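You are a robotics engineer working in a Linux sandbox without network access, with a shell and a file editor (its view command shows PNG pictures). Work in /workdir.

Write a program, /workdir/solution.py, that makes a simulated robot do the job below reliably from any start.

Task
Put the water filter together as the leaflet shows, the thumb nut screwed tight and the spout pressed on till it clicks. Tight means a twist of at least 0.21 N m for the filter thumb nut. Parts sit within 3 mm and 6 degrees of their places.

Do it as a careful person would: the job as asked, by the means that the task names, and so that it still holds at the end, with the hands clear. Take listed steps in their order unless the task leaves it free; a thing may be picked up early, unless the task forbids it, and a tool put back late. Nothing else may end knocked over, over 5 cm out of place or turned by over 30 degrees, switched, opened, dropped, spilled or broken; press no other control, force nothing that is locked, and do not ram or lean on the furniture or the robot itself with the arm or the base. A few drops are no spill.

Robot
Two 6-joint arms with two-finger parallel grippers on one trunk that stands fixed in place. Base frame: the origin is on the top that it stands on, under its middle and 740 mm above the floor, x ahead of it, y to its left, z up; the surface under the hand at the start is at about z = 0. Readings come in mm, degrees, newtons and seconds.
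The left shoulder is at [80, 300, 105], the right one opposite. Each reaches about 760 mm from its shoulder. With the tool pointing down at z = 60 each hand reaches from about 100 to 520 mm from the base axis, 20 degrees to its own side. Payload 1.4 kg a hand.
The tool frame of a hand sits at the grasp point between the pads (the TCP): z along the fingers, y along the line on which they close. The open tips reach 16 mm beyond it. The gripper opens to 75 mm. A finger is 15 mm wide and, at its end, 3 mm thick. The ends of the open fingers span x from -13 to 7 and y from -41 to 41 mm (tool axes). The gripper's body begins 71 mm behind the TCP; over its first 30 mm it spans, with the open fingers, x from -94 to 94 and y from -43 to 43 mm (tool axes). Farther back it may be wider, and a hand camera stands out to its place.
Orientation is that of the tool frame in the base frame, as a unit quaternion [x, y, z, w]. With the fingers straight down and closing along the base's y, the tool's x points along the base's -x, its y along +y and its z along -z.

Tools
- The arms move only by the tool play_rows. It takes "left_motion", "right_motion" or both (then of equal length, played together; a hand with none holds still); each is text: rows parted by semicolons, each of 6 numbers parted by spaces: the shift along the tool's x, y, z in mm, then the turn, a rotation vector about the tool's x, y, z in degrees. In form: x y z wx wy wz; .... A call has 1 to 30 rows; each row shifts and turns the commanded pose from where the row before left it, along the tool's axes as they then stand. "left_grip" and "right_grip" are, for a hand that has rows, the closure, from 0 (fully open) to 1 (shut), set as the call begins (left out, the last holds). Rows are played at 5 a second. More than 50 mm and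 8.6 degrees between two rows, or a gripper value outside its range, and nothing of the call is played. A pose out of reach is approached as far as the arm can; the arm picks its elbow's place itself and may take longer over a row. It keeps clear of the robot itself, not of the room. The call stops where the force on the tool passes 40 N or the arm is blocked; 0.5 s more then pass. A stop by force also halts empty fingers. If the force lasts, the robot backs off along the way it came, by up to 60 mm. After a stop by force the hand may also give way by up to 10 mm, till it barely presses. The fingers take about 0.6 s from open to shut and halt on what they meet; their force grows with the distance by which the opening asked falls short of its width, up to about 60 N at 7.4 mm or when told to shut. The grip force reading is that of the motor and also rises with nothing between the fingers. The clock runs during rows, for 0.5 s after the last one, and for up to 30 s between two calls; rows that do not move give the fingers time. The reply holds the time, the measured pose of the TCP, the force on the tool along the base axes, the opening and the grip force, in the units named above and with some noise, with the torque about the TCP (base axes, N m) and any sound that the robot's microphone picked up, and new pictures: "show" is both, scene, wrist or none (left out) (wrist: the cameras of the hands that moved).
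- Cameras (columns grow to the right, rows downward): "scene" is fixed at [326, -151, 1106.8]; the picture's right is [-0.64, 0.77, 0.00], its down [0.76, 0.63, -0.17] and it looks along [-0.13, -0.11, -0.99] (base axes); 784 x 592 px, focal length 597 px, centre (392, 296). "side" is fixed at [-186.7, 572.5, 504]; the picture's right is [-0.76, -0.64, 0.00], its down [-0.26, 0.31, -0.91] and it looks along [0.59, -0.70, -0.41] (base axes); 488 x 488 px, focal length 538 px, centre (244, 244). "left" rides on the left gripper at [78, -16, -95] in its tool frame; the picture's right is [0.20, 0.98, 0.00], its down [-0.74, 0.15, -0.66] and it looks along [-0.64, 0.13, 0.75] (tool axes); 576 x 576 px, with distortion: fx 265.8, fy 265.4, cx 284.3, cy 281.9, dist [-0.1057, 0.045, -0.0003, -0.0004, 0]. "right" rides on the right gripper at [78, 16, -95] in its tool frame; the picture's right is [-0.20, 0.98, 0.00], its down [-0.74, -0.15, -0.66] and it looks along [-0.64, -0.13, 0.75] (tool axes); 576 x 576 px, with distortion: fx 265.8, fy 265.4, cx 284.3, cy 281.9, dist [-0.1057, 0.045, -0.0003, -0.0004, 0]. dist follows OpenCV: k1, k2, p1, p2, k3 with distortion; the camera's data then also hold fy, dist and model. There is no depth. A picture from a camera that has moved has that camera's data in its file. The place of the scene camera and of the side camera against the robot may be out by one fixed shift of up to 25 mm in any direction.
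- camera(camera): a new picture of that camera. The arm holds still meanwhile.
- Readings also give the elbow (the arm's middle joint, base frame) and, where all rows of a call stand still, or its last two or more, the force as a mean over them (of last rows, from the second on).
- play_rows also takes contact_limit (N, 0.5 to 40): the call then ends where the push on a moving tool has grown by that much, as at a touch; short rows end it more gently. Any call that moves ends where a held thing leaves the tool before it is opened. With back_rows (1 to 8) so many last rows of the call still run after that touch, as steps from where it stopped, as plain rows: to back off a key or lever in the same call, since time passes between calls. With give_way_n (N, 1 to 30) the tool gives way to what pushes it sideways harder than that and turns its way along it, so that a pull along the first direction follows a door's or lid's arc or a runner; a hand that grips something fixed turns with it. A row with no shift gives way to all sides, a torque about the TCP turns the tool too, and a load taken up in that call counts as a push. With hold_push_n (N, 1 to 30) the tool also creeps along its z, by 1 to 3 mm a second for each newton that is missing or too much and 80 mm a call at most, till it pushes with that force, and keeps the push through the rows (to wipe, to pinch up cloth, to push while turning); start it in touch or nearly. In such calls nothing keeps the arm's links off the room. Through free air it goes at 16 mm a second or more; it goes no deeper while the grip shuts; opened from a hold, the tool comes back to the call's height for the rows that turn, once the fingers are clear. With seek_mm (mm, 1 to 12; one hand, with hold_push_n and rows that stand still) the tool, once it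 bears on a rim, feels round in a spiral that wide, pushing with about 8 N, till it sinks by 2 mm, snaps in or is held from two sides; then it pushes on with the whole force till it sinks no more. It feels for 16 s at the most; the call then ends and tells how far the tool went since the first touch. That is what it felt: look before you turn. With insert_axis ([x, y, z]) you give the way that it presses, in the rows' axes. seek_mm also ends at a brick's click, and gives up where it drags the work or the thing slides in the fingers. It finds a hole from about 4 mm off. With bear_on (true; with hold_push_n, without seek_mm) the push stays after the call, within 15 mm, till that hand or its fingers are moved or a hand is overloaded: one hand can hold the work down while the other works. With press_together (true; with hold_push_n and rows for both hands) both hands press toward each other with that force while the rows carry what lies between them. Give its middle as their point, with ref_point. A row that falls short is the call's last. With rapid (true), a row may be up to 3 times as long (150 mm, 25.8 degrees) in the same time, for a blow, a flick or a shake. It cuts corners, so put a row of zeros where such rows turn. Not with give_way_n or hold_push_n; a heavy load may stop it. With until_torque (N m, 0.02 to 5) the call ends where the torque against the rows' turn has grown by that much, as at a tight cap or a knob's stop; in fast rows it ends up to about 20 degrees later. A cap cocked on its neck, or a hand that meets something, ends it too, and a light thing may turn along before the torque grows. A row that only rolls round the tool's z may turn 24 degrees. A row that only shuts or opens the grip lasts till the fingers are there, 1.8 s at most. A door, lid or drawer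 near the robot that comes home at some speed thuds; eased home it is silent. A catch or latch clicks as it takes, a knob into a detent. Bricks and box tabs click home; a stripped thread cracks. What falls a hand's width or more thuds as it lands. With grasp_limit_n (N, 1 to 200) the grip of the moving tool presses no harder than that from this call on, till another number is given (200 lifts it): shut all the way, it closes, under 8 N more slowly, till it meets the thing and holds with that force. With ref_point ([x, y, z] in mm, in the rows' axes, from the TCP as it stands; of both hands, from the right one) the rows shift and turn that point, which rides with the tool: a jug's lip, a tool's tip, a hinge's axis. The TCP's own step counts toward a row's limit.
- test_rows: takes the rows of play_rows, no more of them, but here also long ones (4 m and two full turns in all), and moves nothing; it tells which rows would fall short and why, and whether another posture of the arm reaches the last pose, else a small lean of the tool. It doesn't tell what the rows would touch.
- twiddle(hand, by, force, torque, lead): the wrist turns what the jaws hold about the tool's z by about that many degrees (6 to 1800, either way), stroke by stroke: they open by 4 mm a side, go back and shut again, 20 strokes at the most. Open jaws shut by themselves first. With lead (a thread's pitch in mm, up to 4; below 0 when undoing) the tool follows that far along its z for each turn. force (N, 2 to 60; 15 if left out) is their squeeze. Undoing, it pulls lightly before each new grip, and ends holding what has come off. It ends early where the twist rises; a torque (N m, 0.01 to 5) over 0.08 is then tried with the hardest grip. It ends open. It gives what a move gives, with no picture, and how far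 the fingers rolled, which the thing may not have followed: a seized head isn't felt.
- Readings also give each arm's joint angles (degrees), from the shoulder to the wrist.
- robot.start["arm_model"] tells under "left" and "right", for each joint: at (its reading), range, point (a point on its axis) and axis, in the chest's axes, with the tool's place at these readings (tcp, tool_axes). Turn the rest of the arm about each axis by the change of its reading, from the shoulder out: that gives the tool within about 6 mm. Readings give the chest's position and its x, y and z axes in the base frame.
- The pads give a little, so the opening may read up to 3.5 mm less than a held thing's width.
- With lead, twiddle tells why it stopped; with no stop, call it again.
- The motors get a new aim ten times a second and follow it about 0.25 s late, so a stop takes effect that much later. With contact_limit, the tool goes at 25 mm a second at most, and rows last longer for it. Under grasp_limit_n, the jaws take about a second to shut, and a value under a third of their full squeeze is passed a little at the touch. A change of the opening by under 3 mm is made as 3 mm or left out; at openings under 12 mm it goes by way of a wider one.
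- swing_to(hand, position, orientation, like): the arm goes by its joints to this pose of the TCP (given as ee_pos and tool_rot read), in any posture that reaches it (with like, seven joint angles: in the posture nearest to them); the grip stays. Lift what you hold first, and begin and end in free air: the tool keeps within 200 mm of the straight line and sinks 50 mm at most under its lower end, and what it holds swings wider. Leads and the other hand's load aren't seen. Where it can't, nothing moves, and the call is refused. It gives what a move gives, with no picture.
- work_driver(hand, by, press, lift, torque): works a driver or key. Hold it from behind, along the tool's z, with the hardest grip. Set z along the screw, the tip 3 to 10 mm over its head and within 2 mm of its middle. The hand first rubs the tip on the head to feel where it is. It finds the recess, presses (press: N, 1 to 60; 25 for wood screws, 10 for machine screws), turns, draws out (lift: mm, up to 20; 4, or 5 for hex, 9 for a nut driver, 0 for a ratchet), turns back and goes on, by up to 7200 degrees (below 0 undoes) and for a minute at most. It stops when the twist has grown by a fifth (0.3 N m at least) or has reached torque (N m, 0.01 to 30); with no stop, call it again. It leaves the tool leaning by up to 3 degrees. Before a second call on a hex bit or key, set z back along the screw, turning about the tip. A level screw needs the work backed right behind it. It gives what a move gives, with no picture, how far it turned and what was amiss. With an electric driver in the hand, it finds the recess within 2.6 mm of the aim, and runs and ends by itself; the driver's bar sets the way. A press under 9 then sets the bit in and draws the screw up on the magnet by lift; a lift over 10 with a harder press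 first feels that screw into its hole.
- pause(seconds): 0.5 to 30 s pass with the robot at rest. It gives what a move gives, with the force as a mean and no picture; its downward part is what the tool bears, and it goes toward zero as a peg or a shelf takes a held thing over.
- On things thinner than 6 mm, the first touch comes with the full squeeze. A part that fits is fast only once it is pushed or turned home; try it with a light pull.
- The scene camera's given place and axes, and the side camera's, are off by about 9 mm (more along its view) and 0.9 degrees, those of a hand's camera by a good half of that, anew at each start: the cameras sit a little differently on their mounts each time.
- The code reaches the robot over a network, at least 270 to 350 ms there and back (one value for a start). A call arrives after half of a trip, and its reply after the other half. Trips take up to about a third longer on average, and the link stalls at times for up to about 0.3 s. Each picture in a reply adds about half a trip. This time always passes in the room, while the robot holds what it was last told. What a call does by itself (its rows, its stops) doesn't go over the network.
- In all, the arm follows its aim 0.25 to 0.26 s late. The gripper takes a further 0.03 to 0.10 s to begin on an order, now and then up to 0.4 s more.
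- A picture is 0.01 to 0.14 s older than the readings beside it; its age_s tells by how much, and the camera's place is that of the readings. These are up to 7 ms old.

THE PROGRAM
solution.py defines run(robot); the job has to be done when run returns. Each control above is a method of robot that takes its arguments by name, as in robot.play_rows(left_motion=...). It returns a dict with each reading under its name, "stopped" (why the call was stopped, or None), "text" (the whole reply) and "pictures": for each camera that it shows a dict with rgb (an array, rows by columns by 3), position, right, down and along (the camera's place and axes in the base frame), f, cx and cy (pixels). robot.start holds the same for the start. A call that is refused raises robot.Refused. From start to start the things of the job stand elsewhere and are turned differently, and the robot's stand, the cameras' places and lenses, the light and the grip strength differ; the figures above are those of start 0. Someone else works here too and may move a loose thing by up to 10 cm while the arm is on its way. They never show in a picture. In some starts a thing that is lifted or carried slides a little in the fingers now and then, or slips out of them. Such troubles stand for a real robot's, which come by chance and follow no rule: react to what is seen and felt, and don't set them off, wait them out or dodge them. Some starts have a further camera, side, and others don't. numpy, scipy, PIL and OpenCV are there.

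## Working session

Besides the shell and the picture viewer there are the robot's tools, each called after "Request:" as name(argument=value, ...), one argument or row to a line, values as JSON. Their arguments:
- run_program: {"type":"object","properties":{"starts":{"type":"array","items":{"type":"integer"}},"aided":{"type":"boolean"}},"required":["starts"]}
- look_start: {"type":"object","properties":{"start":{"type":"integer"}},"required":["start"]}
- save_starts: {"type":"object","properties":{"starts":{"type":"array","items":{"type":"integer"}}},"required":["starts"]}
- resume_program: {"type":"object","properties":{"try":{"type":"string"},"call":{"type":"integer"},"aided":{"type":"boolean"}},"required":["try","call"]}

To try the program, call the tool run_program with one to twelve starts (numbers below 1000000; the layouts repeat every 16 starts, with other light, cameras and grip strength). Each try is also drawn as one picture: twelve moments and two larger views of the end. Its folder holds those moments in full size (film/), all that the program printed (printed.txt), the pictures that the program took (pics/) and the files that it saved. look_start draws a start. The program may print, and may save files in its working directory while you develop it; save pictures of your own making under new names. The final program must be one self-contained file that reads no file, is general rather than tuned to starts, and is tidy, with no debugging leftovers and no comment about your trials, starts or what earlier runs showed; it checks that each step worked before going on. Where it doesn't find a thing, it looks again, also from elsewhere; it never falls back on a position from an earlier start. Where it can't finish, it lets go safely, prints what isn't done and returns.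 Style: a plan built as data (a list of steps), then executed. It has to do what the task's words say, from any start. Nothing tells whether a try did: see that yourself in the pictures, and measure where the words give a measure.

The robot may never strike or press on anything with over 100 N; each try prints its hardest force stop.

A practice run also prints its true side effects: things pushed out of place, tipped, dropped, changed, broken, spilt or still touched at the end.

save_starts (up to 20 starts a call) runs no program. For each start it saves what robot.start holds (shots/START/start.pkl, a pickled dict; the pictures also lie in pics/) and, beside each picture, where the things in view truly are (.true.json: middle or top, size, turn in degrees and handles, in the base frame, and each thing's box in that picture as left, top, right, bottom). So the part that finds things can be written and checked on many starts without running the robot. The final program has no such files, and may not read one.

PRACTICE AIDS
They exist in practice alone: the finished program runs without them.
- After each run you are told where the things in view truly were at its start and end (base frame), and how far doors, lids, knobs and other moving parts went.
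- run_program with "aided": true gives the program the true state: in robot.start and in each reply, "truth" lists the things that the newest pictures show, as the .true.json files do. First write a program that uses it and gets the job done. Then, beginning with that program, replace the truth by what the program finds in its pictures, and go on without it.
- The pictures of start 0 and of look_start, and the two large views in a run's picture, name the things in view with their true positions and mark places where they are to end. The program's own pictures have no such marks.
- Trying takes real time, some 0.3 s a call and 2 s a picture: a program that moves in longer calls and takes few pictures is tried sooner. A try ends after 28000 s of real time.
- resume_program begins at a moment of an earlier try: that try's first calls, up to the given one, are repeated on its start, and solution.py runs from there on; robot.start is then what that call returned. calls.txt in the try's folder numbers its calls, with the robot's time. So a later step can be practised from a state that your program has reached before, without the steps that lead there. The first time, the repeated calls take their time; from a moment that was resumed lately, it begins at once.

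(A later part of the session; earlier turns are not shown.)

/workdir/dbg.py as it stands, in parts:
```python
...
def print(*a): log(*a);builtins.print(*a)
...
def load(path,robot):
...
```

```bash
cd /workdir && cat src/d_shapes.py; for d in runs/051_* runs/052_*; do awk '/== step 10/,/== step 11/' $d/log.txt | grep -E 'to 157|to 16[0-9]' | cut -c1-110 | tr '\n' '|'; echo; done
```

```text
# ---------------------------------------------------------------- shapes

class Shape:
    """Edges of a thing as short pieces, and the upright tubes that it fills.

    A piece with a radius is the outline of a round bar. An edge shows where one of its two
    faces is turned to the camera; a soft edge only where the other one is turned away.
    `gains` weigh the steps in brightness, red to green and yellow to blue at its edges,
    `fuzz` is the error of their place in pixels, and `least` the share of them that has to match.
    """

    def __init__(self, height, radius, turns=None, gains=(1.0, 1.0, 1.0), fuzz=0.5, least=0.55):
        self.height, self.radius, self.gains, self.fuzz, self.least = height, radius, gains, fuzz, least
        self.turns, self.turned = turns, turns is not None
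        self.pieces = np.zeros((0, 14))
        self.tubes = []
        self.hull = []
        self.coats = []
        self.postures = []

    def curve(self, points, radius=0.0, faces=None):
        points = np.asarray(points, float)
        half = np.diff(points, axis=0) / 2.0
        outward = np.cross(half, EZ) / np.linalg.norm(half, axis=1, keepdims=True)
        normals = {"up": EZ + 0 * half, "down": -EZ + 0 * half, "out": outward, "in": -outward, "any": 0 * half}
        first, second, *soft = (faces or "any any").split()
        for signed in (radius, -radius) if radius else (0.0,):
            rows = np.c_[points[:-1] + half, half, np.full(len(half), signed), normals[first], normals[second], np.full(len(half), len(soft))]
            self.pieces = np.vstack([self.pieces, rows])
        return self

    def circle(self, radius, z, faces=None, x=0.0, bar=0.0, density=1.3):
        count = int(np.clip(radius * density, 10, 40))
        return self.curve([heading(a) * radius / np.cos(np.pi / count) + [x, 0.0, z]
                           for a in np.linspace(0.0, 360.0, count + 1)], bar, faces)

    def bar(self, radius, low, high, x=0.0, step=6.0):
        count = max(int((high - low) / step + 0.5), 1)
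        return self.curve([[x, 0.0, z] for z in np.linspace(low, high, count + 1)], radius)

    def solid(self, radius, low, high, x=0.0, bore=0.0):
        self.tubes.append((x, bore, radius, low, high))
        return self

    def post(self, radius, low, high, x=0.0, bore=0.0, foot="out down", chamfer=0.0):
        self.bar(radius, low, high, x).circle(radius - chamfer, high, "up out", x)
        if foot:
            self.circle(radius - chamfer, low, foot, x)
        if bore:
            self.circle(bore, high, "up up", x)
        return self.solid(radius, low, high, x, bore)

    def oblong(self, length, width, corner, z, faces, x=0.0, step=8.0):
        """A rectangle with round corners."""
        points = []
        for k, (sx, sy) in enumerate([(1, 1), (-1, 1), (-1, -1), (1, -1)]):
            centre = np.array([x + sx * (length / 2 - corner), sy * (width / 2 - corner), z])
            points += [centre + corner * heading(90 * k + a) for a in np.linspace(0, 90, 6)]
            side = (width if k % 2 else length) - 2 * corner
            shares = np.linspace(0, side, int(side / step) + 1)[1:-1]
            points += list(points[-1] + np.outer(shares, heading(90 * k + 180)))
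        return self.curve(points + points[:1], 0.0, faces)

    def paint(self, colour, radii, z, x=0.0, count=8):
        """Points on circles at which the thing has this colour."""
        self.coats.append((colour, np.array([heading(a + 20.0 * r) * r + [x, 0.0, z] for r in radii
                                             for a in np.arange(count) * 360.0 / count])))
        return self

    def bulk(self, radius, low, high, x=0.0):
        """Room that the hand has to keep out of, though it hides nothing."""
        self.hull.append((x, 0.0, radius, low, high))
        return self

    def topples(self, height, tilt=90.0, spins=(0.0,)):
        """It may also lie on its side, with the middle of its axis at this height."""
        self.postures = [Pose(turn(EY, tilt) @ turn(EZ, spin), height * EZ) * Pose(None, -self.height / 2.0 * EZ) for spin in spins]
        return self

    def facing(self, eye):
        """Edge points and whether they show, for an eye given in the shape's own axes."""
        middle, half, radius = self.pieces[:, :3], self.pieces[:, 3:6], self.pieces[:, 6:7]
        sight = eye - middle
        sight = sight / np.linalg.norm(sight, axis=-1, keepdims=True)
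        across = np.cross(half, sight)
        breadth = np.linalg.norm(across, axis=-1, keepdims=True)
        away, toward = np.sort([np.sum(sight * self.pieces[:, k:k + 3], -1) for k in (7, 10)], axis=0)
        turned = (toward > 0.08) & ((away < 0.05) | (self.pieces[:, 13] == 0.0))
        plain = ~self.pieces[:, 7:].any(1)
        slanted = breadth[..., 0] > 0.25 * np.linalg.norm(half, axis=1)
        return middle + radius * across / (breadth + 1e-9), (plain | turned) & slanted

    def hides(self, eye, points, slack):
        """Which of the points, given in the shape's own axes, lie behind its tubes."""
        hidden = np.zeros(len(points), bool)
        ray = eye - points
        ray[:, 2] += 1e-9
        for x, inner, outer, low, high in self.tubes:
            ends = np.sort((np.array([[low - slack], [high + slack]]) - points[:, 2]) / ray[:, 2], axis=0)
            ends = np.clip(ends, 0.0, 1.0)
            flat = points[:, :2] - [x, 0.0]
            nearest = np.clip(-np.sum(flat * ray[:, :2], 1) / np.sum(ray[:, :2] ** 2, 1), *ends)
            reach = [np.linalg.norm(flat + t[:, None] * ray[:, :2], axis=1) for t in (*ends, nearest)]
            hidden |= (ends[1] > ends[0]) & (reach[2] < outer + slack) & (np.maximum(*reach[:2]) > inner - slack)
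        return hidden


def tray_shape():
    shape = Shape(18.0, 110.0, (180.0, 7.5), (0.5, 0.5, 0.5))
    shape.oblong(225.4, 265.9, 13.0, 17.6, "in in", step=14.0).oblong(223.2, 265.5, 13.0, 0.7, "out out", step=14.0)
    return shape.paint("slate", (35, 70, 100), TRAY_FLOOR, count=12)


def cartridge(colour, radius, bore):
    return Shape(30.0, 22.0).post(radius, 0.2, 29.8, bore=bore).paint(colour, (11, 17), 30.0).topples(radius)


def disc_shape():
    shape = Shape(7.0, 22.0, gains=(0.3, 1.0, 2.0)).bar(22.1, 1.0, 6.0).solid(22.0, 0.6, 6.85, bore=6.5)
    shape.circle(22.0, 6.85, "up out soft", density=2.0).circle(21.85, 0.6, "out down", density=2.0)
    return shape.paint("blue", (8, 20), 7.0)


def sleeve_shape():
    shape = Shape(116.0, 28.0, gains=(2.5, 2.5, 2.5), fuzz=1.3, least=0.46).bar(28.0, 0.0, 115.0)
    return shape.circle(27.8, 115.3).circle(27.9, 0.0, "out out").bulk(28.0, 0.0, 116.0).topples(28.0)


def plate_shape():
    """The base without its rod."""
    shape = Shape(164.0, 70.0, (360.0, 15.0))
    shape.oblong(149.2, 99.4, 26.0, 20.1, "up out", 19.5).oblong(148.0, 98.8, 26.0, 0.2, "out out", 19.5)
    shape.post(35.0, 22.0, 31.9, bore=30.4, foot="out out")
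    shape.post(3.1, 27.0, 38.7, NIPPLE, foot=None).circle(9.9, 25.5, "up up", NIPPLE)
    shape.paint("white", (41,), 22.0).paint("white", (17,), 22.0, NIPPLE)
    return shape.bulk(55.0, 0.0, 22.0).bulk(55.0, 0.0, 22.0, 42.0)


def base_shape():
    shape = plate_shape().bar(5.9, 28.0, 131.0).circle(5.8, 131.0, "up out soft").solid(5.9, 28.0, 131.0)
    return shape.bar(3.9, 137.0, 162.0).circle(3.9, 134.6, "out out").circle(3.0, 164.0, "up out").solid(3.9, 131.0, 163.5)


def spout_shape():
    shape = Shape(120.0, 14.0, (360.0, 30.0)).bar(8.8, 0.0, 24.0).solid(8.8, 0.0, 24.0)
    shape.circle(8.7, 0.2, "out down", density=3.2).circle(8.8, 24.2, "up out", density=2.3)
    shape.bar(3.7, 30.0, 96.0, step=11.0).solid(3.7, 24.0, 102.0)
    shape.bar(3.7, 88.0, 96.0, 40.4).circle(3.7, 87.5, "out down", 40.4).solid(3.7, 87.5, 102.0, 40.4)
    arch = np.array([[20.2 - 20.2 * np.cos(a), 0.0, 96.0 + 20.2 * np.sin(a)] for a in np.linspace(0, np.pi, 11)])
    for x, _, z in arch[2:-2]:
        shape.solid(3.2, z - 2.5, z + 2.5, x)
    shape.curve(arch, 3.7).bulk(4.0, 108.0, 119.0, 11.0).bulk(4.0, 108.0, 119.0, 29.0)
    return shape.topples(6.9, 93.0, (90.0, -90.0))


def finger_shape(gap, side):
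    """The outlines of both fingers as the hand's own camera sees them."""
    lines = [(-1, (-4.3, 0.4, 17.9), (-55.6, -2.6, -39.0), 20), (-1, (4.9, -7.3, -9.3), (4.8, -3.1, 13.9), 6),
             (-1, (5.1, -25.1, -53.2), (5.2, -8.7, -14.4), 16), (-1, (4.8, -25.4, -60.4), (4.9, -25.3, -54.4), 4),
             (1, (-49.7, 2.1, -33.4), (-7.6, -0.5, 13.1), 18), (1, (-4.5, 0.0, 15.5), (3.4, 0.1, 15.8), 3),
             (1, (5.2, 2.9, 13.5), (5.3, 6.9, -9.8), 8), (1, (5.6, 8.3, -14.7), (5.6, 22.1, -47.4), 14),
             (1, (4.6, 23.6, -50.1), (4.3, 23.9, -62.7), 6)]
    shape = Shape(0.0, 0.0)
    for finger, start, end, count in lines:
        shape.curve((np.linspace(start, end, count + 1) + [0.0, finger * gap / 2, 0.0]) * [1, side, 1])
    return shape


def hand_blocks(gap):
    """The hand as a few convex blocks, in the tool's axes."""
    tip = np.array([[-5, 0, 17], [5, 0, 17], [5, 3.5, 17], [-5, 3.5, 17], [6, 9, -12], [-60, 0, -42], [6, 0, -72]])
    root = np.array([[6, 9, -12], [6, 26, -53], [6, 27, -72], [-60, 0, -42], [-60, 25, -72], [-75, 0, -72], [6, 0, -72]])
    body = np.array([[x, y, z] for x in (-94, 0) for y in (-60, -30, 0, 30, 60) for z in (-62, -110)], float)
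    return [(block + [0, gap / 2, 0]) * [1, finger, 1] for block in (tip, root) for finger in (-1, 1)] + [body]


def hand_balls(gap, side):
    """The hand as balls (x, y, z, radius) in the tool's axes."""
    finger = np.array([[2, 1.5, 14, 2], [-3, 1.5, 14, 2], [2, 2.5, 5, 3], [-10, 2.5, 6, 3],
                       [1, 3.5, -8, 4], [-21, 3.5, -8, 4], [-1, 7, -24, 7], [-18, 7, -24, 7],
                       [-33, 7, -24, 7], [-4, 11, -42, 10], [-26, 11, -42, 10], [-48, 11, -42, 10],
                       [-6, 14, -58, 12], [-34, 14, -58, 12], [-62, 14, -58, 12], [-82, 10, -62, 11]])
    body = [[x, y, -75.0, 13.0] for x in np.linspace(-82, -6, 6) for y in np.linspace(-33, 33, 5)]
    wrist = [[-44, 0, -125, 45], [-44, 0, -170, 45]]
    camera = [[25, 5 * -side, -125, 14], [55, 10 * -side, -115, 14], [84, 16 * -side, -103, 19]]
    return np.vstack([(finger + [0, gap / 2, 0, 0]) * [1, f, 1, 1] for f in (-1, 1)] + [body, wrist, camera])


OPEN = 75.0
TIPS = np.array([-2.0, 0.0, 11.0])
NIPPLE = 72.0
FAINT = ("sleeve", "spout")
TRAY_FLOOR, RIBS = 6.0, 13.0
SHAPES = {
    "tray": tray_shape(),
    "ribs": Shape(RIBS, 0.0).curve([[9, -28, RIBS], [9, 28, RIBS]]).curve([[-9, -28, RIBS], [-9, 28, RIBS]]),
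    "base": base_shape(),
    "plate": plate_shape(),
    "ring": Shape(4.0, 28.0).circle(25.7, 2.2, bar=2.3).paint("red", (26,), 3.0, count=16).bulk(28.0, 0.0, 4.0),
    "disc": disc_shape(),
    "carbon cartridge": cartridge("black", 22.1, 7.1),
    "resin cartridge": cartridge("orange", 22.2, 7.0),
    "mineral cartridge": cartridge("white", 22.3, 6.4),
    "sleeve": sleeve_shape(),
    "lid": Shape(16.0, 29.5).post(29.7, 6.4, 15.1, bore=4.35, chamfer=0.3).paint("white", (12, 25), 16.0),
    "nut": Shape(20.0, 16.0, least=0.48).post(15.85, 3.65, 17.9, chamfer=0.5).paint("black", (7, 12), 18.0).topples(15.85),
    "spout": spout_shape(),
}


   to 157.3 c249 [ -0.7  -0.3 160.4] sd [0.8 0.3 0.6] tilt [-0.2  0.1] F [ 2.2 -0.9  4.8]|
   to 157.3 c217 [ -0.2   0.  159.3] sd [0.6 0.3 0.5] tilt [-0.1 -0.1] F [ 2.8 -0.3  4.8]|
   to 157.3 c217 [ -2.2   0.  163.2] sd [0.7 0.3 0.5] tilt [0.2 0. ] F [ 0.2 -0.6  7.8]|   to 169.2259752924722 c218 [ -0.5   0.  168.8] sd [0.7 0.3 0.5] tilt [-0.6  0.1] F [-1.6 -0.4 -2.9]|   to 157.3 c220 [  0.2  -0.4 158.9] sd [0.7 0.3 0.5] tilt [-0.4  0.2] F [1.  1.2 4.9]|
   to 157.3 c238 [ -0.3   0.4 160.1] sd [0.7 0.3 0.6] tilt [0.3 0.5] F [ 2.8 -0.5  2.8]|
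   to 157.3 c244 [ -0.2   0.4 160. ] sd [0.7 0.3 0.5] tilt [-0.3 -0.3] F [3.6 0.6 4.8]|
   to 157.3 c224 [ -1.1   0.1 160.1] sd [0.8 0.3 0.5] tilt [ 0.8 -0.1] F [2.1 0.  7.6]|
   to 157.3 c222 [ -0.5  -0.2 160.3] sd [0.7 0.3 0.5] tilt [-0.1 -1.2] F [2.5 0.3 4.6]|
   to 157.3 c229 [ -0.2   0.1 159.6] sd [0.7 0.3 0.5] tilt [-0.2  0.3] F [ 2.1 -1.2  4.6]|
   to 157.3 c221 [ -0.7   0.1 160.2] sd [0.7 0.3 0.5] tilt [1.1 0.1] F [ 1.5 -1.9  7.1]|
   to 157.3 c230 [ -1.6  -0.2 163.3] sd [0.7 0.3 0.5] tilt [ 0.3 -0.2] F [1.6 1.1 9.3]|   to 169.32226760376489 c231 [ -1.4  -0.2 167.9] sd [0.7 0.3 0.5] tilt [ 0.1 -0.2] F [-0.7 -0.3 -2.4]|   to 157.3 c233 [ -1.5  -0.3 163.1] sd [0.7 0.3 0.5] tilt [-0.3 -0.1] F [0.9 1.2 5.5]|   to 169.1453310437672 c234 [ -1.2  -0.3 167.7] sd [0.7 0.3 0.5] tilt [-0.7 -0.1] F [-1.3 -0.3 -3.5]|   to 157.3 c236 [  0.1  -0.4 159.1] sd [0.6 0.3 0.5] tilt [ 1.  -0.1] F [-6.1  0.2  0.1]|
   to 157.3 c223 [ -1.9   0.2 163.8] sd [0.8 0.3 0.5] tilt [-0.6  0.1] F [ 0.3 -0.5  7.4]|   to 169.85251983608356 c224 [  0.1   0.3 171.4] sd [0.8 0.3 0.5] tilt [-1.6  0.1] F [-0.7 -1.6 -1.8]|   to 157.3 c226 [  0.1   0.1 160. ] sd [0.7 0.3 0.5] tilt [-0.4  0.3] F [-0.6 -2.   3. ]|
   to 157.3 c260 [ -0.7   0.  159.5] sd [0.7 0.3 0.5] tilt [1.5 0.2] F [ 4.2 -0.   6.9]|
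   to 157.3 c226 [ -0.7   0.1 160.3] sd [0.7 0.3 0.5] tilt [ 1.  -0.4] F [ 1.7 -0.   6.8]|
   to 157.3 c227 [ -0.5   0.1 159.8] sd [0.7 0.3 0.5] tilt [-0.2  0.4] F [ 3.1 -0.4  5.2]|
   to 157.3 c220 [ -0.4   0.2 160. ] sd [0.7 0.3 0.5] tilt [0.1 0.6] F [ 2.5 -1.7  5.4]|
   to 157.3 c242 [ -0.9  -0.2 160.2] sd [0.8 0.3 0.5] tilt [1.4 0.4] F [ 1.  -0.6  3.4]|
   to 157.3 c223 [ -0.9  -0.6 160. ] sd [0.7 0.3 0.5] tilt [ 0.8 -0.3] F [ 2.4 -0.3  7. ]|
   to 157.3 c234 [ -1.7   0.  163.4] sd [0.7 0.3 0.5] tilt [ 0.5 -0.5] F [ 0.9 -0.1  5.2]|   to 169.37744884523386 c235 [ -1.3  -0.  168.9] sd [0.7 0.3 0.5] tilt [-1.1 -0.4] F [1.8 0.2 0.1]|   to 157.3 c237 [  0.1  -0.3 158.8] sd [0.7 0.3 0.5] tilt [-1.3 -0.5] F [3.  0.3 5.9]|
   to 157.3 c223 [ -0.6   0.3 160. ] sd [0.7 0.3 0.5] tilt [ 0.1 -0.3] F [ 3.3 -1.2  4.1]|
   to 157.3 c235 [ -0.2   0.5 159.5] sd [0.7 0.3 0.5] tilt [1.6 0.6] F [3.1 0.5 7.9]|
   to 157.3 c222 [ -0.    0.1 159.6] sd [0.7 0.3 0.5] tilt [0.8 0. ] F [ 2.8 -0.4  5.4]|
   to 157.3 c225 [ -1.7  -0.5 164.1] sd [0.6 0.3 0.5] tilt [ 0.7 -0.4] F [ 1.5 -0.6  9.3]|   to 157.3 c228 [  0.3  -0.3 159.6] sd [0.6 0.3 0.5] tilt [-0.8 -0.4] F [2.4 1.4 5.8]|
   to 157.3 c232 [ -1.3   0.1 160.1] sd [0.7 0.3 0.5] tilt [ 1.6 -0.3] F [-0.   0.6  5.6]|
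   to 157.3 c244 [ -0.1  -0.6 160.1] sd [0.7 0.3 0.6] tilt [ 1.2 -0.9] F [4.5 1.9 7.6]|
```

```bash
cd /workdir && cat src/g_cell.py
```

```text
# ---------------------------------------------------------------- the work place

TABLE = np.array([[80.0, -800.0], [540.0, 750.0]])
ON_RIBS = ("ring", "disc")
ON_TABLE = ("tray", "base")
PARKING = {"left": 26.0, "right": -70.0}


def thing_balls(thing):
    """A thing as small balls just under its skin, in its holder's axes."""
    points = [[x, 0.0, z] + (outer - 2.0) * heading(a) for x, _, outer, low, high in thing.shape.tubes + thing.shape.hull
              for z in np.linspace(low + 2.0, high - 2.0, int((high - low) / 25.0) + 2) for a in np.arange(0.0, 360.0, 700.0 / outer)]
    return np.c_[thing.local(np.array(points)), np.full(len(points), 2.0)]


def room_to(thing, points):
    """How far each point is from a thing."""
    local = thing.pose.inverse()(points)
    if thing.kind == "tray":
        out = np.max(np.abs(local[:, :2]) - [111.0, 131.0], 1)
        rim = np.hypot(np.maximum(np.abs(out) - 4.0, 0.0), np.maximum(local[:, 2] - 19.0, 0.0))
        return np.where(out < 0.0, np.minimum(rim, local[:, 2] - TRAY_FLOOR), rim)
    if thing.kind == "ribs":
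        return np.linalg.norm(np.maximum(np.abs(np.abs(local) - [9.0, 0.0, 0.0]) - [1.5, 28.0, RIBS], 0.0), axis=1)
    x, _, outer, low, high = np.array(thing.shape.tubes + thing.shape.hull).T[:, :, None]
    out, up = np.hypot(local[:, 0] - x, local[:, 1]) - outer, np.maximum(local[:, 2] - high, low - local[:, 2])
    return np.min(np.hypot(np.maximum(out, 0.0), np.maximum(up, 0.0)) + np.minimum(np.maximum(out, up), 0.0), 0)


def self_room(q, balls):
    """How far the hand's balls are from the arm's own foot and upper arm."""
    elbow, _, tool = Kinematics.chain(q)
    points, room = tool(balls[:, :3]), np.inf
    for start, end, radius in ((-105.0 * EZ, np.zeros(3), 58.0), (20.0 * heading(q[0]), elbow, 50.0)):
        share = np.clip((points - start) @ (end - start) / np.sum((end - start) ** 2), 0.0, 1.0)
        apart = np.linalg.norm(points - start - np.outer(share, end - start), axis=1)
        room = min(room, np.min(apart - balls[:, 3]) - radius)
    return room


class Cell:
    """The robot and the things around it: looking, and getting about without touching."""

    WANTED = (("tray", "tray", "base"),
              ("ring", "disc", "disc", "disc", "carbon cartridge", "resin cartridge", "mineral cartridge", "lid", "nut"),
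              ("sleeve",), ("spout",))

    def __init__(self, robot):
        self.robot, self.belief = robot, Belief()
        self.arms = [Arm(robot, self.belief, name) for name in ("left", "right")]
        self.arms[0].other, self.arms[1].other = self.arms[::-1]
        self.scene = Frame(self.belief, told_pose(robot.start["pictures"]["scene"]), [18.0, 18.0, 20.0, 0.8, 0.8, 0.8])
        self.resting = {arm.name: arm.balls(self.roost(arm, PARKING[arm.name])) for arm in self.arms}
        self.things = []
        self.unseen = [Thing(self.belief, kind, Pose(), np.zeros(6)) for kind in sum(self.WANTED, ())]

    def all(self, kind):
        return [thing for thing in self.things if thing.kind == kind]

    # -- looking

    def picture(self, arm):
        """A new view from a hand's camera, with the hand itself left out."""
        arm.send([arm.command], show="wrist")
        view = View(arm.reply["pictures"].pop(arm.name), arm.camera)
        if arm.gap > OPEN - 1.0 and arm.finger_looks < 4:
            absorb(self.belief, view, [arm.fingers], [])
            arm.finger_looks += arm.fingers.found
        for block in hand_blocks(arm.gap):
            view.block(arm.camera.local.inverse()(block))
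        view.in_front = arm.held if arm.gap > 28.0 else None
        arm.glare += 0.3 * (view.glare() - arm.glare)
        return view

    def look(self, arm):
        """Bring all that a hand's camera shows up to date."""
        view = self.picture(arm)
        self.belief.loosen(arm.slots[:6], np.full(6, 0.02))
        things = [thing for thing in self.things if thing.kind != "ribs"]
        loose = [thing for thing in things if not thing.parent]
        for thing in loose:
            thing.loosen(lying(0.15, 0.05 * thing.shape.turned, 0.6 if thing.kind == "spout" else 0.03))
        absorb(self.belief, view, things, self.things)
        for thing in loose:
            riders = [other for other in self.things if other.parent is thing and other.shown > 0.25]
            thing.found |= 2 * sum(other.found for other in riders) > len(riders)
            if thing.found:
                self.confirm(thing)
            elif thing.shown > 0.6 or sum(other.shown for other in riders) > 1.2:
                thing.doubt()
        self.gather(view)
        return view

    def overview(self):
        """Search the scene camera's picture, with the arms left out."""
        view = View(self.robot.camera(camera="scene")["pictures"]["scene"], self.scene)
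        cube = np.mgrid[-1:2:2, -1:2:2, -1:2:2].reshape(3, -1).T
        for arm in self.arms:
            joints = arm.foot.pose(arm.linkage()[0][[0, 2, 3]])
            for a, b in zip(joints, [*joints[1:], arm.pose.origin]):
                view.block(self.scene.pose.inverse()(np.vstack([a + 35.0 * cube, b + 35.0 * cube])))
        self.gather(view)
        return view

    def confirm(self, thing):
        """Note that a close look has shown a thing; a ring or disc is first seen on two ribs that run along its tray."""
        if thing.kind in ON_RIBS and not thing.confirmed and thing.pose.origin[2] > RIBS - 2.0:
            self.things.append(Thing(self.belief, "ribs", Pose(None, at_height(thing.pose.origin, 0.0)), np.zeros(6)))
        for ribs in self.all("ribs"):
            ribs.local.axes = min(self.all("tray"), key=lambda tray: np.linalg.norm(tray.pose.origin - ribs.pose.origin)).pose.axes
        thing.confirmed, thing.doubted, thing.home, thing.stray = True, False, thing.pose.origin, 150.0

    # -- searching

    def on_tray(self, points, margin=0.0):
        return np.any([np.all(np.abs(tray.pose.inverse()(points)[..., :2]) < np.array([108.0, 128.0]) - margin, -1)
                       for tray in self.all("tray")] or [np.zeros(points.shape[:-1], bool)], 0)

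    def places(self, thing, points):
        """The places over these points of the table at which a thing could stand."""
        laid_out = not thing.confirmed and thing.kind not in ON_TABLE
        free = self.on_tray(points, 8.0) if laid_out else np.ones(len(points), bool)
        floor = RIBS if laid_out and thing.kind in ON_RIBS else TRAY_FLOOR
        z = np.where(self.on_tray(points) & (thing.kind not in ON_TABLE), floor, 0.0)
        for other in self.things:
            apart = np.linalg.norm((points - other.pose.origin)[:, :2], axis=1)
            rival = other is not thing and (other.kind == "tray") == (thing.kind == "tray")
            if other.kind == "ribs" and thing.kind not in ON_TABLE:
                z[apart < 12.0] = RIBS
            elif rival and not other.parent and not other.doubted:
                free &= apart > 0.85 * (other.shape.radius + thing.shape.radius)
        return (points * [1.0, 1.0, 0.0] + np.outer(z, EZ))[free]

    def traces(self, thing, view):
        """Good sightings of a thing; the clear sleeve and the shiny spout take several close views."""
        views, least = [view], 0.42
        if thing.kind == "tray":
            least = 0.36 if view.camera is self.scene else 0.55
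        if thing.kind in FAINT:
            if view.camera is self.scene:
                return []
            views = thing.clues = (thing.clues + [view])[-3:]
            least = {"sleeve": (0.52, 0.42, 0.4), "spout": (1.0, 0.42, 0.37)}[thing.kind][len(views) - 1]
        known = [other for other in self.things if other.standing() and not other.doubted and thing.kind not in ON_TABLE]
        low, high = thing.home + [[-thing.stray], [thing.stray]] if thing.confirmed else TABLE
        stacked = thing.kind == "base" and any(other.parent is thing for other in self.things)
        shape = SHAPES["plate"] if stacked else thing.shape
        views, rest = [unexplained(each, known) for each in views], partial(self.places, thing)
        upright = sightings(views, shape, UPRIGHT, low, high, rest)
        found, thing.hints = [(score, pose) for score, pose in upright if score > least], thing.hints + upright[:1]
        if thing.confirmed and view.camera is not self.scene and len(thing.clues) != 1:
            found += [(score - 0.08, pose) for posture in shape.postures
                      for score, pose in sightings(views[-1:], shape, posture, low, high, rest) if score > 0.44]
        return found

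    def gather(self, view):
        """Search a view for what has not been seen yet or is no longer where it was; the clearest first."""
        for kinds in self.WANTED:
            sought = [thing for thing in self.unseen + [thing for thing in self.things if thing.doubted] if thing.kind in kinds]
            offers = [(score, thing, pose) for thing in sought for score, pose in self.traces(thing, view)]
            for score, thing, pose in sorted(offers, key=lambda offer: -offer[0] - 0.05 * offer[1].doubted):
                if thing in sought and len(self.places(thing, pose.origin[None])):
                    sought.remove(thing)
                    self.adopt(view, thing, pose)
                    note("spotted", thing.kind, "%.2f" % score, thing.pose.origin, "%.0f" % bearing(thing.pose.axes[:, 0]))

    def adopt(self, view, thing, pose):
        """Take a thing to be where a search has shown it. A lying nut's ends look alike: it points as it last did."""
        if thing.kind == "nut" and pose.axes[:, 2] @ thing.pointing < 0.0:
            pose = pose * Pose(turn(EX, 180.0), 21.5 * EZ)
        thing.fallen = pose.toppled() or thing.fallen and thing.kind in ON_RIBS
        thing.put(pose, lying(60.0, 20.0 * thing.shape.turned))
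        if thing.fallen:
            thing.loosen([0.0, 0.0, 3.0, 5.0, 5.0, 5.0], thing.middle())
        if thing in self.unseen:
            self.unseen.remove(thing)
            self.things.append(thing)
        self.belief.cover, _ = refine(self.belief, view, [thing], self.things, self.belief.cover,
                                      np.zeros(len(self.belief.cover)), (1.3, 1.0, 0.8))
        pixel = np.linalg.norm(view.eye.origin - pose.origin) / view.focal[0]
        thing.loosen(pixel * (lying(3.5, 0.8) if thing.kind == "tray" else lying(0.4, 0.3 * thing.shape.turned)))
        thing.doubted, thing.clues = False, []

    def lookouts(self, thing):
        """Take one view after another in which a thing may show: where it was or seemed to be, then all round."""
        holder = next((arm for arm in self.arms if arm.held), None)

        def tour(centres, swings):
            for centre in centres:
                for swing in swings:
                    yield self.inspect(at_height(centre, 20.0), swing, holder)
                yield self.overview()

        def from_afar():
            for arm, out in product([holder] if holder else self.arms[::-1], (-40.0, -10.0, 20.0)):
                self.perch(arm, out * arm.side)
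                yield self.overview()
                yield self.look(arm)

        if thing.confirmed:
            yield from tour([thing.home], (0.0, 60.0, -60.0))
            yield from tour([thing.home + 0.8 * thing.stray * heading(a) for a in range(0, 360, 60)], (0.0,))
        elif thing.kind in ON_TABLE:
            yield from from_afar()
        yield from tour([pose.origin for _, pose in sorted(thing.hints, key=lambda hint: -hint[0])[:1]], (45.0, -45.0, 0.0))
        yield from tour([tray.pose([x, y, 0.0]) for tray in self.all("tray") for x in (-50.0, 50.0) for y in (-60.0, 60.0)], (40.0, -40.0))
        yield from from_afar()

    def hunt(self, thing):
        """Look from here and there till a thing is found."""
        views = self.lookouts(thing)
        while thing in self.unseen or thing.doubted:
            if next(views, "none left") == "none left":
                raise Trouble("the %s is nowhere to be seen" % thing.kind)

    # -- getting about

    def clearance(self, arm, pose, gap=None, skip=()):
        """The least distance of the hand, and of what it holds, from the table, the things and the other arm.

        Far behind the tips the hand's place is less sure, so its first millimetres from a part count for little.
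        The same goes for the room to the right of the trays, where household things may stand.
        A held thing is taken to have slid down in the fingers by a fifth of its height.
        """
        balls = hand_balls(arm.gap if gap is None else gap, arm.side)
        if arm.held and arm.held not in skip:
            balls = np.vstack([balls, thing_balls(arm.held) - np.r_[0.2 * arm.held.shape.height * pose.axes[2], 0.0]])
        points, berth = pose(balls[:, :3]), np.clip(0.1 * (TIPS[2] - balls[:, 2]), 0.0, 7.0)
        room = np.minimum(points[:, 2], np.linalg.norm(points[:, :2], axis=1) - 55.0)
        for thing in self.things:
            if thing.standing() and thing not in skip:
                apart = room_to(thing, points)
                unsure = np.clip(0.92 * (apart - balls[:, 3]), 0.0, berth) * (thing.kind not in ON_TABLE)
                room = np.minimum(room, apart - unsure)
        beyond = min((tray.pose.origin[1] for tray in self.all("tray")), default=TABLE[0, 1]) - 143.0
        apart = np.maximum(points[:, 1] - beyond, points[:, 2] - 92.0)
        room = np.minimum(room, apart - np.clip(0.97 * (apart - balls[:, 3]), 0.0, 16.0))
        others = self.resting[arm.other.name]
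        room = np.minimum(room, np.min(np.linalg.norm(points[:, None] - others[:, :3], axis=2) - others[:, 3], 1) - 45.0)
        return np.min(room - balls[:, 3])

    def ease(self, arm, pose):
        """Degrees to the nearest joint stop; less where the wrist's axes line up, or near the trunk or the arm."""
        q = arm.aim(pose)
        return min(Kinematics.margin(q), 78.0 - abs(q[4]), 91.0 + arm.side * q[0], self_room(q, hand_balls(OPEN, arm.side)[::2]) / 2.0)

    def raised(self, arm, pose, z):
        """The pose lifted to a height, leaning outward as far as the wrist needs there."""
        across = heading(bearing(pose.origin - arm.stand) - 90.0)
        poses = [Pose(turn(across, lean) @ pose.axes, at_height(pose.origin, max(z, pose.origin[2]))) for lean in range(0, 60, 2)]
        return max(poses, key=lambda each: min(Kinematics.margin(arm.aim(each)), 3.5))

    def lifts(self, arm, end):
        """(cost, pose) for an end of a route and for ever higher poses over it; to tilt a held thing costs most."""
        poses = [self.raised(arm, end, z) for z in np.arange(end.origin[2] + 15.0, 330.0, 20.0)]
        rates = [0.1, 5.0 if arm.held else 0.5]
        return [(0.0, end)] + [(np.linalg.norm(pose.minus(end).reshape(2, 3), axis=1) @ rates, pose)
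                               for pose in poses if Kinematics.margin(arm.aim(pose)) > -3.0]

    def route(self, arm, goal):
        """Joint angles that take the hand up, across and down to a pose; only near the ends may the room be tight."""
        start, best, balls = arm.pose, (np.inf, None), hand_balls(OPEN, arm.side)[::2]
        ends = [(end.origin, self.clearance(arm, end) - 1.5) for end in (start, goal)]

        @cache
        def lack(*q):
            pose = arm.reached(np.array(q))
            needed = min(22.0, *(room + 0.3 * np.linalg.norm((pose.origin - origin)[:2]) for origin, room in ends))
            return max(needed - min(self.clearance(arm, pose), self_room(np.array(q), balls) + 15.0), 0.0)

        options = [(a + b, first, last) for (a, first), (b, last) in product(self.lifts(arm, start), self.lifts(arm, goal))]
        for cost, first, last in sorted(options, key=lambda option: option[0]):
            if cost > best[0] - 4.0:
                break
            a, b = arm.aim(first), arm.aim(last)
            count = int(max(np.abs(b - a).max() / 5.5, np.linalg.norm(last.origin - first.origin) / 32.0)) + 2
            up = arm.line(start, first, 25.0)[:-2] if first is not start else []
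            across = [a + (b - a) * share for share in np.sin(np.linspace(0, np.pi / 2, count + 3)[1:]) ** 2]
            down = arm.line(last, goal, 25.0) if last is not goal else []
            checks = up + down + list(np.linspace(a, b, 2 * count))
            if all(cost + lack(*q) ** 2 < best[0] for q in checks):
                best = cost + max(lack(*q) for q in checks) ** 2, up + across + down
        return best[1]

    def travel(self, arm, goal, **options):
        """Take the hand to a pose in free air, with the other arm out of the way."""
        if self.ease(arm, goal) < -3.0:
            raise Mishap("the %s arm does not reach far enough" % arm.name)
        self.park(arm.other)
        arm.follow(self.route(arm, goal), **options)

    def rise(self, arm, z=225.0):
        """Straight up out of whatever stands around the hand."""
        start = arm.pose
        if start.origin[2] < z - 5.0:
            count = int((z - start.origin[2]) / 16.0) + 2
            arm.follow([arm.aim(self.raised(arm, start, each)) for each in np.linspace(start.origin[2], z, count)[1:]])

    def roost(self, arm, out):
        return Pose(attitude(out, 28.0), at_height(arm.stand + 200.0 * heading(out), 250.0))

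    def perch(self, arm, out):
        self.travel(arm, self.roost(arm, out))

    def park(self, arm):
        if not arm.parked:
            arm.follow(self.route(arm, self.roost(arm, PARKING[arm.name])))
            arm.parked = True

    def vantage(self, arm, point, swing):
        """A pose from which the hand's camera looks down at a point, about `swing` off the way out from its arm."""
        choices, outward = [], bearing(point - arm.stand)
        for lean, roll, aside in product(np.arange(6.0, 52.0, 8.0), np.arange(-110.0, 111.0, 20.0), np.arange(-80.0, 81.0, 20.0)):
            axes = attitude(outward + aside, lean) @ turn(EZ, roll)
            eye = Pose(axes) * arm.camera.local
            for tilt, height in product((28.0, 18.0), (230.0, 185.0)):
                ray = eye.axes @ turn(EX, tilt) @ EZ
                pose = Pose(axes, point - eye.origin - ray * (point[2] - height - eye.origin[2]) / ray[2])
                twisted = abs(wrap(bearing(pose.origin - arm.stand) - outward - aside))
                choices.append((6.0 * ray[2] - tilt / 15.0 - height / 60.0 + abs(wrap(bearing(ray) - outward - swing)) / 20.0 + twisted / 40.0, pose))
        return next((pose for _, pose in sorted(choices, key=lambda choice: choice[0])
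                     if self.ease(arm, pose) > 4.0 and self.clearance(arm, pose) > 20.0), None)

    def inspect(self, point, swing=0.0, arm=None):
        """Look down at a point with a given hand, unless it is empty and dazzled, or else with the one that suits best."""
        arms = sorted(self.arms, key=lambda each: abs(np.linalg.norm(point - each.stand) - 400.0))
        if arm:
            arms = [arm] if arm.held else sorted((arm, arm.other), key=Arm.dazzled)
        for arm in arms:
            pose = self.vantage(arm, point, swing)
            if pose:
                self.travel(arm, pose)
                return self.look(arm)
        return None
```

```bash
cd /workdir && cat src/f_arm.py; cat runs/054_start147/pics/282_left.json; for k in 268 270 274 276 279 282 285; do python3 -c "
import json;d=json.load(open('runs/054_start147/pics/${k}_left.json'));print($k,d['position'],d['along'])"; done; ls *.py | tr '\n' ' '
```

```text
# ---------------------------------------------------------------- arms

class Trouble(Exception):
    """A step cannot be done."""


class Mishap(Trouble):
    """A step went wrong in a way that a new attempt may put right."""


class Arm:
    """One arm: where its hand truly is, and how to lead its joints through their friction."""

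    BAND = np.array([0.48, 0.38, 1.07, 1.2, 0.8, 0.8])
    BAND_PER_LOAD = np.array([0.0, 0.14, 0.0, 0.0, 1.6, 0.0])
    SAG = np.array([0.0, 0.07, 0.22, 0.28, 0.48, 0.0])
    LASH = np.array([0.18, 0.05, 0.03, 0.06, 0.2, 0.05])
    SLACK = np.array([0.07, 0.04, 0.04, 0.08, 0.1, 0.1])
    STIFFNESS = np.array([80.0, 80.0, 80.0, 30.0, 30.0, 30.0])

    def __init__(self, robot, belief, name):
        self.robot, self.belief, self.name = robot, belief, name
        self.side = 1 if name == "left" else -1
        self.stand = np.round(robot.start["chest position"]) + [60.0, 300.0 * self.side, 0.0]
        self.foot = Frame(belief, Pose(turn(EY, -0.6), self.stand), [8.0, 4.0, 2.0, 0.35, 0.7, 0.05])
        self.errors = np.array([np.zeros(6), self.SAG, self.LASH, np.zeros(6)])
        belief.join(self, np.r_[0.6, 0.8, 1.2, 2.0, 1.8, 2.8, 0.4 * self.SAG, 0.5 * self.LASH, self.SLACK])
        self.bias, self.drag, self.lean = np.zeros((3, 6))
        self.doubt = np.diag(np.repeat([0.0, 0.3, 0.15], 6) ** 2)
        self.restart(robot.start, 0.2)
        mount = self.read_pose.inverse() * told_pose(robot.start["pictures"][name])
        self.camera = Frame(belief, mount, [4.5, 3.5, 5.0, 0.35, 0.35, 0.35], self)
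        self.fingers = Thing(belief, "fingers", Pose(), np.zeros(6), self, finger_shape(OPEN, self.side))
        self.held, self.other, self.parked, self.heard = None, None, False, ""
        self.finger_looks, self.glare = 0, 0.0

    def dazzled(self):
        """Whether its camera is so overexposed that white things hardly show."""
        return self.glare > 0.2

    # -- the true pose

    def shift(self, step):
        self.errors += step.reshape(4, 6)
        self.links = None

    def terms(self, q, lean):
        """What each row of `errors` is multiplied by: offset, sag, backlash and slack."""
        return np.array([np.ones(6), Kinematics.loads(q), -lean, np.ones(6)])

    def angles(self):
        return self.q + np.sum(self.errors * self.terms(self.q, self.lean), 0)

    def linkage(self):
        if self.links is None:
            self.links = Kinematics.linkage(self.angles())
        return self.links

    @property
    def pose(self):
        return self.foot.pose * self.linkage()[2]

    def jacobian(self):
        points, axes, tool = self.linkage()
        turned = self.foot.pose.axes
        joints = np.vstack([turned @ np.radians(np.cross(axes, tool.origin - points)).T, turned @ axes.T])
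        result = levered(self.foot.jacobian(), turned @ tool.origin)
        result[:, self.slots] = np.hstack([joints * term for term in self.terms(self.q, self.lean)])
        return result

    def aim(self, pose):
        """The motor angles at which the tool truly has this pose."""
        links = Kinematics.inverse(self.foot.pose.inverse() * pose)
        return links - np.sum(self.errors * self.terms(links, np.zeros(6)), 0)

    def reached(self, q):
        """The true pose of the tool at these motor angles."""
        return self.foot.pose * Kinematics.forward(q + np.sum(self.errors * self.terms(q, np.zeros(6)), 0))

    def trimmed(self, goal, point, tilt=0.8, yaw=6.0):
        """A pose close to the goal that asks no joint for a step too small to free it.

        `point` is the spot of the tool that matters most; `tilt` and `yaw` are the degrees
        that count as much as a third of a millimetre there.
        """
        want, have = Kinematics.inverse(self.foot.pose.inverse() * goal), self.angles()
        points, axes, tool = Kinematics.linkage(want)
        effect = np.vstack([np.radians(np.cross(axes, tool(point) - points)).T * 3.0, axes.T / [[tilt], [tilt], [yaw]]])
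        choices = []
        for moving in map(np.array, product((False, True), repeat=6)):
            miss = have - want
            miss[moving] = np.linalg.lstsq(effect[:, moving], -effect[:, ~moving] @ miss[~moving], rcond=None)[0]
            if np.all(np.abs(want + miss - have)[moving] > 0.3):
                choices.append((np.sum((effect @ miss) ** 2) + np.sum((0.15 * effect[:, moving]) ** 2), want + miss))
        return self.foot.pose * Kinematics.forward(min(choices, key=lambda choice: choice[0])[1])

    # -- driving

    def read(self, reply):
        self.reply = dict(reply, pictures=dict(reply.get("pictures") or {}))
        self.read_pose = Pose(Rotation.from_quat(reply[self.name + "_tool_rot"]).as_matrix(), reply[self.name + "_ee_pos"])
        self.gap = reply[self.name + "_finger_gap"]
        self.force = np.array(reply[self.name + "_ft_force"], float)
        self.torque = np.array(reply[self.name + "_torque"], float)
        self.q = Kinematics.inverse(Pose(self.read_pose.axes, self.read_pose.origin - self.stand))
        self.links = None

    def moved(self, reply):
        """Take in the reply to a call that may have moved the arm."""
        before = self.q
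        self.read(reply)
        self.heard += str(reply.get("heard", ""))
        travel = self.q - before
        self.lean = np.clip(self.lean + travel / 0.25, -1.0, 1.0)
        keep = np.exp(-np.abs(travel) / 6.0 - 0.03)
        self.errors[3] *= keep
        self.belief.loosen(self.slots[18:], self.SLACK * np.sqrt(1 - keep ** 2), keep)

    def send(self, commands, grip=None, **options):
        """Play a list of commanded joint angles as rows; tell whether all were played."""
        poses = [Kinematics.forward(q) for q in [self.command] + list(commands)]
        steps = [a.inverse() * b for a, b in zip(poses, poses[1:])]
        options[self.name + "_motion"] = "; ".join(
            " ".join("%.3f" % v for v in np.r_[step.origin, rotvec(step.axes)]) for step in steps)
        if grip is not None:
            options[self.name + "_grip"] = float(np.clip(1.0 - grip / OPEN, 0.0, 1.0))
        self.moved(self.robot.play_rows(**options))
        moving, self.command = np.any(commands[-1] != self.command), np.array(commands[-1])
        stop = self.reply["stopped"] or next((value for key, value in self.reply.items() if "out of reach" in key), None)
        if stop:
            for arm in (self, self.other):
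                arm.restart(self.reply, 0.6)
            if "short by 0.0 mm" in str(stop):
                self.command = Kinematics.inverse(Pose(self.read_pose.axes, poses[-1].origin))
            if "until_torque" not in options and (moving or self.reply["stopped"]):
                raise Mishap("the %s arm was stopped (%s)" % (self.name, stop))
        return not stop

    def restart(self, reply, spread):
        """Take the commanded pose to be the measured one, give or take some degrees a joint."""
        self.read(reply)
        self.command, twists = self.q.copy(), Kinematics.twists(self.q)
        self.doubt[:6] = self.doubt[:, :6] = 0.0
        self.doubt[:6, :6] = twists @ twists.T * spread ** 2

    def band(self, q):
        """By how much a command has to lead each joint to move it against its friction."""
        return self.BAND + self.BAND_PER_LOAD * np.abs(Kinematics.loads(q)) + self.drag

    def learn(self, sense, stuck, travel):
        """Update the commanded pose, and the joints' bias and drag, from those last led in `sense`."""
        drift = np.r_[np.zeros(6), 3.0, 10.0, 10.0, 10.0, 3.0, 3.0, np.ones(6)] * 1e-4
        self.doubt += np.diag(drift) * min(travel + 3.0, 25.0)
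        rows = np.c_[np.linalg.inv(Kinematics.twists(self.q)), np.eye(6), np.diag(sense)][sense != 0.0]
        miss = (self.command - self.q - self.bias - sense * (self.band(self.q) + 0.15 * stuck))[sense != 0.0]
        scatter = rows @ self.doubt @ rows.T
        gain = self.doubt @ rows.T @ np.linalg.inv(scatter + np.diag(0.04 + 0.01 * miss ** 2 / (0.04 + np.diag(scatter))))
        twist, bias, drag = (gain @ miss).reshape(3, 6)
        self.doubt -= gain @ rows @ self.doubt
        self.command = Kinematics.inverse(Pose().nudged(-twist) * Kinematics.forward(self.command))
        self.bias, self.drag = self.bias + bias, np.clip(self.drag + drag, -0.6 * self.BAND, 1.5 * self.BAND)

    def follow(self, path, wait=0, rest=3, free=np.inf, **options):
        """Take the joints through a list of angles, leading each by its dead band.

        The bands are learnt from moves that end within `free` mm, and so have met nothing.
        """
        start = self.q.copy()
        commands, sense, run = [], np.zeros(6), np.zeros(6)
        last = start - self.errors[2] * self.lean
        for q in path:
            moving = np.abs(q - last) > 0.08
            now = np.where(moving, np.sign(q - last), sense)
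            run = np.where(now == sense, run, 0.0) + np.abs(q - last) * moving
            sense, last = now, np.where(moving, q, last)
            lead = np.where(sense, q + sense * (self.band(q) + self.errors[2]), start)
            commands.append(np.clip(lead + self.bias, Kinematics.LOW + 0.3, Kinematics.HIGH - 0.3))
        pace = 2.8 if options.get("rapid") else 1.0
        commands = [self.command] * wait + self.spaced(commands, pace) + [commands[-1]] * rest
        whole, self.parked = True, False
        while whole and commands:
            count = len(commands) if len(commands) <= 30 else 26
            whole, commands = self.send(commands[:count], **options), commands[count:]
        if whole and np.linalg.norm(self.reached(path[-1])(TIPS) - self.pose(TIPS)) < free:
            self.learn(sense * (run > 0.2), np.abs(self.q - start) < 0.1, np.abs(self.q - start).max())
        return whole

    def spaced(self, commands, pace=1.0):
        """The same commands with further ones between them, so that no row is too long."""
        result, last = [], self.command
        for q in commands:
            step = Kinematics.forward(q).minus(Kinematics.forward(last))
            count = int(max(np.linalg.norm(step[:3]) / 42.0, np.linalg.norm(step[3:]) / 7.5, np.abs(q - last).max() / 9.0) / pace) + 1
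            result += [last + (q - last) * (k + 1) / count for k in range(count)]
            last = q
        return result

    def line(self, start, end, speed):
        """Joint angles along a straight line, a set for each row, slowing down toward the end."""
        step = end.minus(start)
        count = int(max(np.linalg.norm(step[:3]) / speed, np.linalg.norm(step[3:]) / 6.0)) + 1
        shares = [(k + 1) / count for k in range(count - 1)] + [1 - 0.35 / count, 1 - 0.1 / count, 1.0]
        return [self.aim(start.nudged(step * share)) for share in shares]

    def glide(self, pose, speed=20.0, **options):
        if Kinematics.margin(self.aim(pose)) < -3.0:
            raise Mishap("the %s arm does not reach far enough" % self.name)
        return self.follow(self.line(self.pose, pose, speed), **options)

    def settle(self, goal, point, within, yaw=6.0):
        """Bring a point of the tool to its place in a pose, correcting what a first move leaves over."""
        for _ in range(3):
            self.glide(self.trimmed(goal, point, yaw=yaw), 8.0, free=8.0)
            if np.linalg.norm((self.pose(point) - goal(point)) / within) < 1.0:
                break

    def grip(self, width, rows=5, **options):
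        return self.send([self.command] * rows, grip=width, **options)

    def bearing_down(self, q, force):
        """The motor angles that press the fingertips straight down with a force, against something at `q`."""
        points, axes, tool = Kinematics.linkage(q)
        levers = np.cross(axes, tool(TIPS) - points)[:, 2] / 1000.0
        return q - np.degrees(force * levers / self.STIFFNESS)

    def balls(self, pose):
        """The arm with its tool at a pose, as balls (x, y, z, radius) in the room."""
        joints = self.foot.pose(Kinematics.linkage(self.aim(pose))[0][[0, 2, 3]])
        links = np.vstack([np.linspace(joints[0], joints[1], 5), np.linspace(joints[1], joints[2], 6)])
        hand = hand_balls(self.gap, self.side)[::3]
        return np.vstack([np.c_[links, np.full(len(links), 50.0)], np.c_[pose(hand[:, :3]), hand[:, 3] + 10.0]])


{"position": [243.0, 137.8, 243.8], "right": [0.4239, 0.9045, -0.047], "down": [0.4288, -0.1547, 0.8901], "along": [0.7978, -0.3975, -0.4534], "f": 265.8, "cx": 284.3, "cy": 281.9, "fy": 265.4, "dist": [-0.1057, 0.045, -0.0003, -0.0004, 0], "model": "radial", "age_s": 0.043}268 [147.3, 240.9, 147.1] [0.6481, 0.5908, -0.4806]
270 [147.9, 239.8, 110.6] [0.6443, 0.5887, -0.4881]
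274 [147.2, 240.0, 136.0] [0.6513, 0.5886, -0.4789]
276 [251.7, 134.2, 271.4] [0.7625, -0.3937, -0.5133]
279 [252.1, 131.4, 259.7] [0.7619, -0.3767, -0.5269]
282 [243.0, 137.8, 243.8] [0.7978, -0.3975, -0.4534]
285 [243.5, 138.3, 267.0] [0.7969, -0.3978, -0.4547]
b3.py bund.py bund2.py crop.py dbg.py dev.py dims.py e1.py e2.py ed.py errm.py exp1.py exp2.py exp3.py f1.py fing.py fing2.py fingm.py h1.py j2.py j3.py j4.py j5.py j6.py j7.py jt.py k1.py k2.py kin.py lint.py m2.py mkfinal.py mock.py mock2.py mont.py off.py r1.py replay.py rp.py solution.py sub.py t1.py t10.py t11.py t12.py t13.py t14.py t15.py t16.py t17.py t18.py t19.py t2.py t20.py t21.py t22.py t23.py t24.py t25.py t26.py t27.py t28.py t29.py t3.py t30.py t31.py t32.py t33.py t34.py t35.py t36.py t37.py t38.py t39.py t4.py t40.py t41.py t42.py t43.py t44.py t45.py t46.py t47.py t48.py t49.py t5.py t50.py t51.py t52.py t53.py t54.py t55.py t56.py t57.py t58.py t59.py t6.py t60.py t61.py t62.py t63.py t63n.py t64.py t65.py t66.py t7.py t8.py t9.py x1.py x10.py x2.py x3.py x4.py x5.py x6.py x7.py x8.py x9.py xe.py xf.py xr.py xs.py zoom.py 
```

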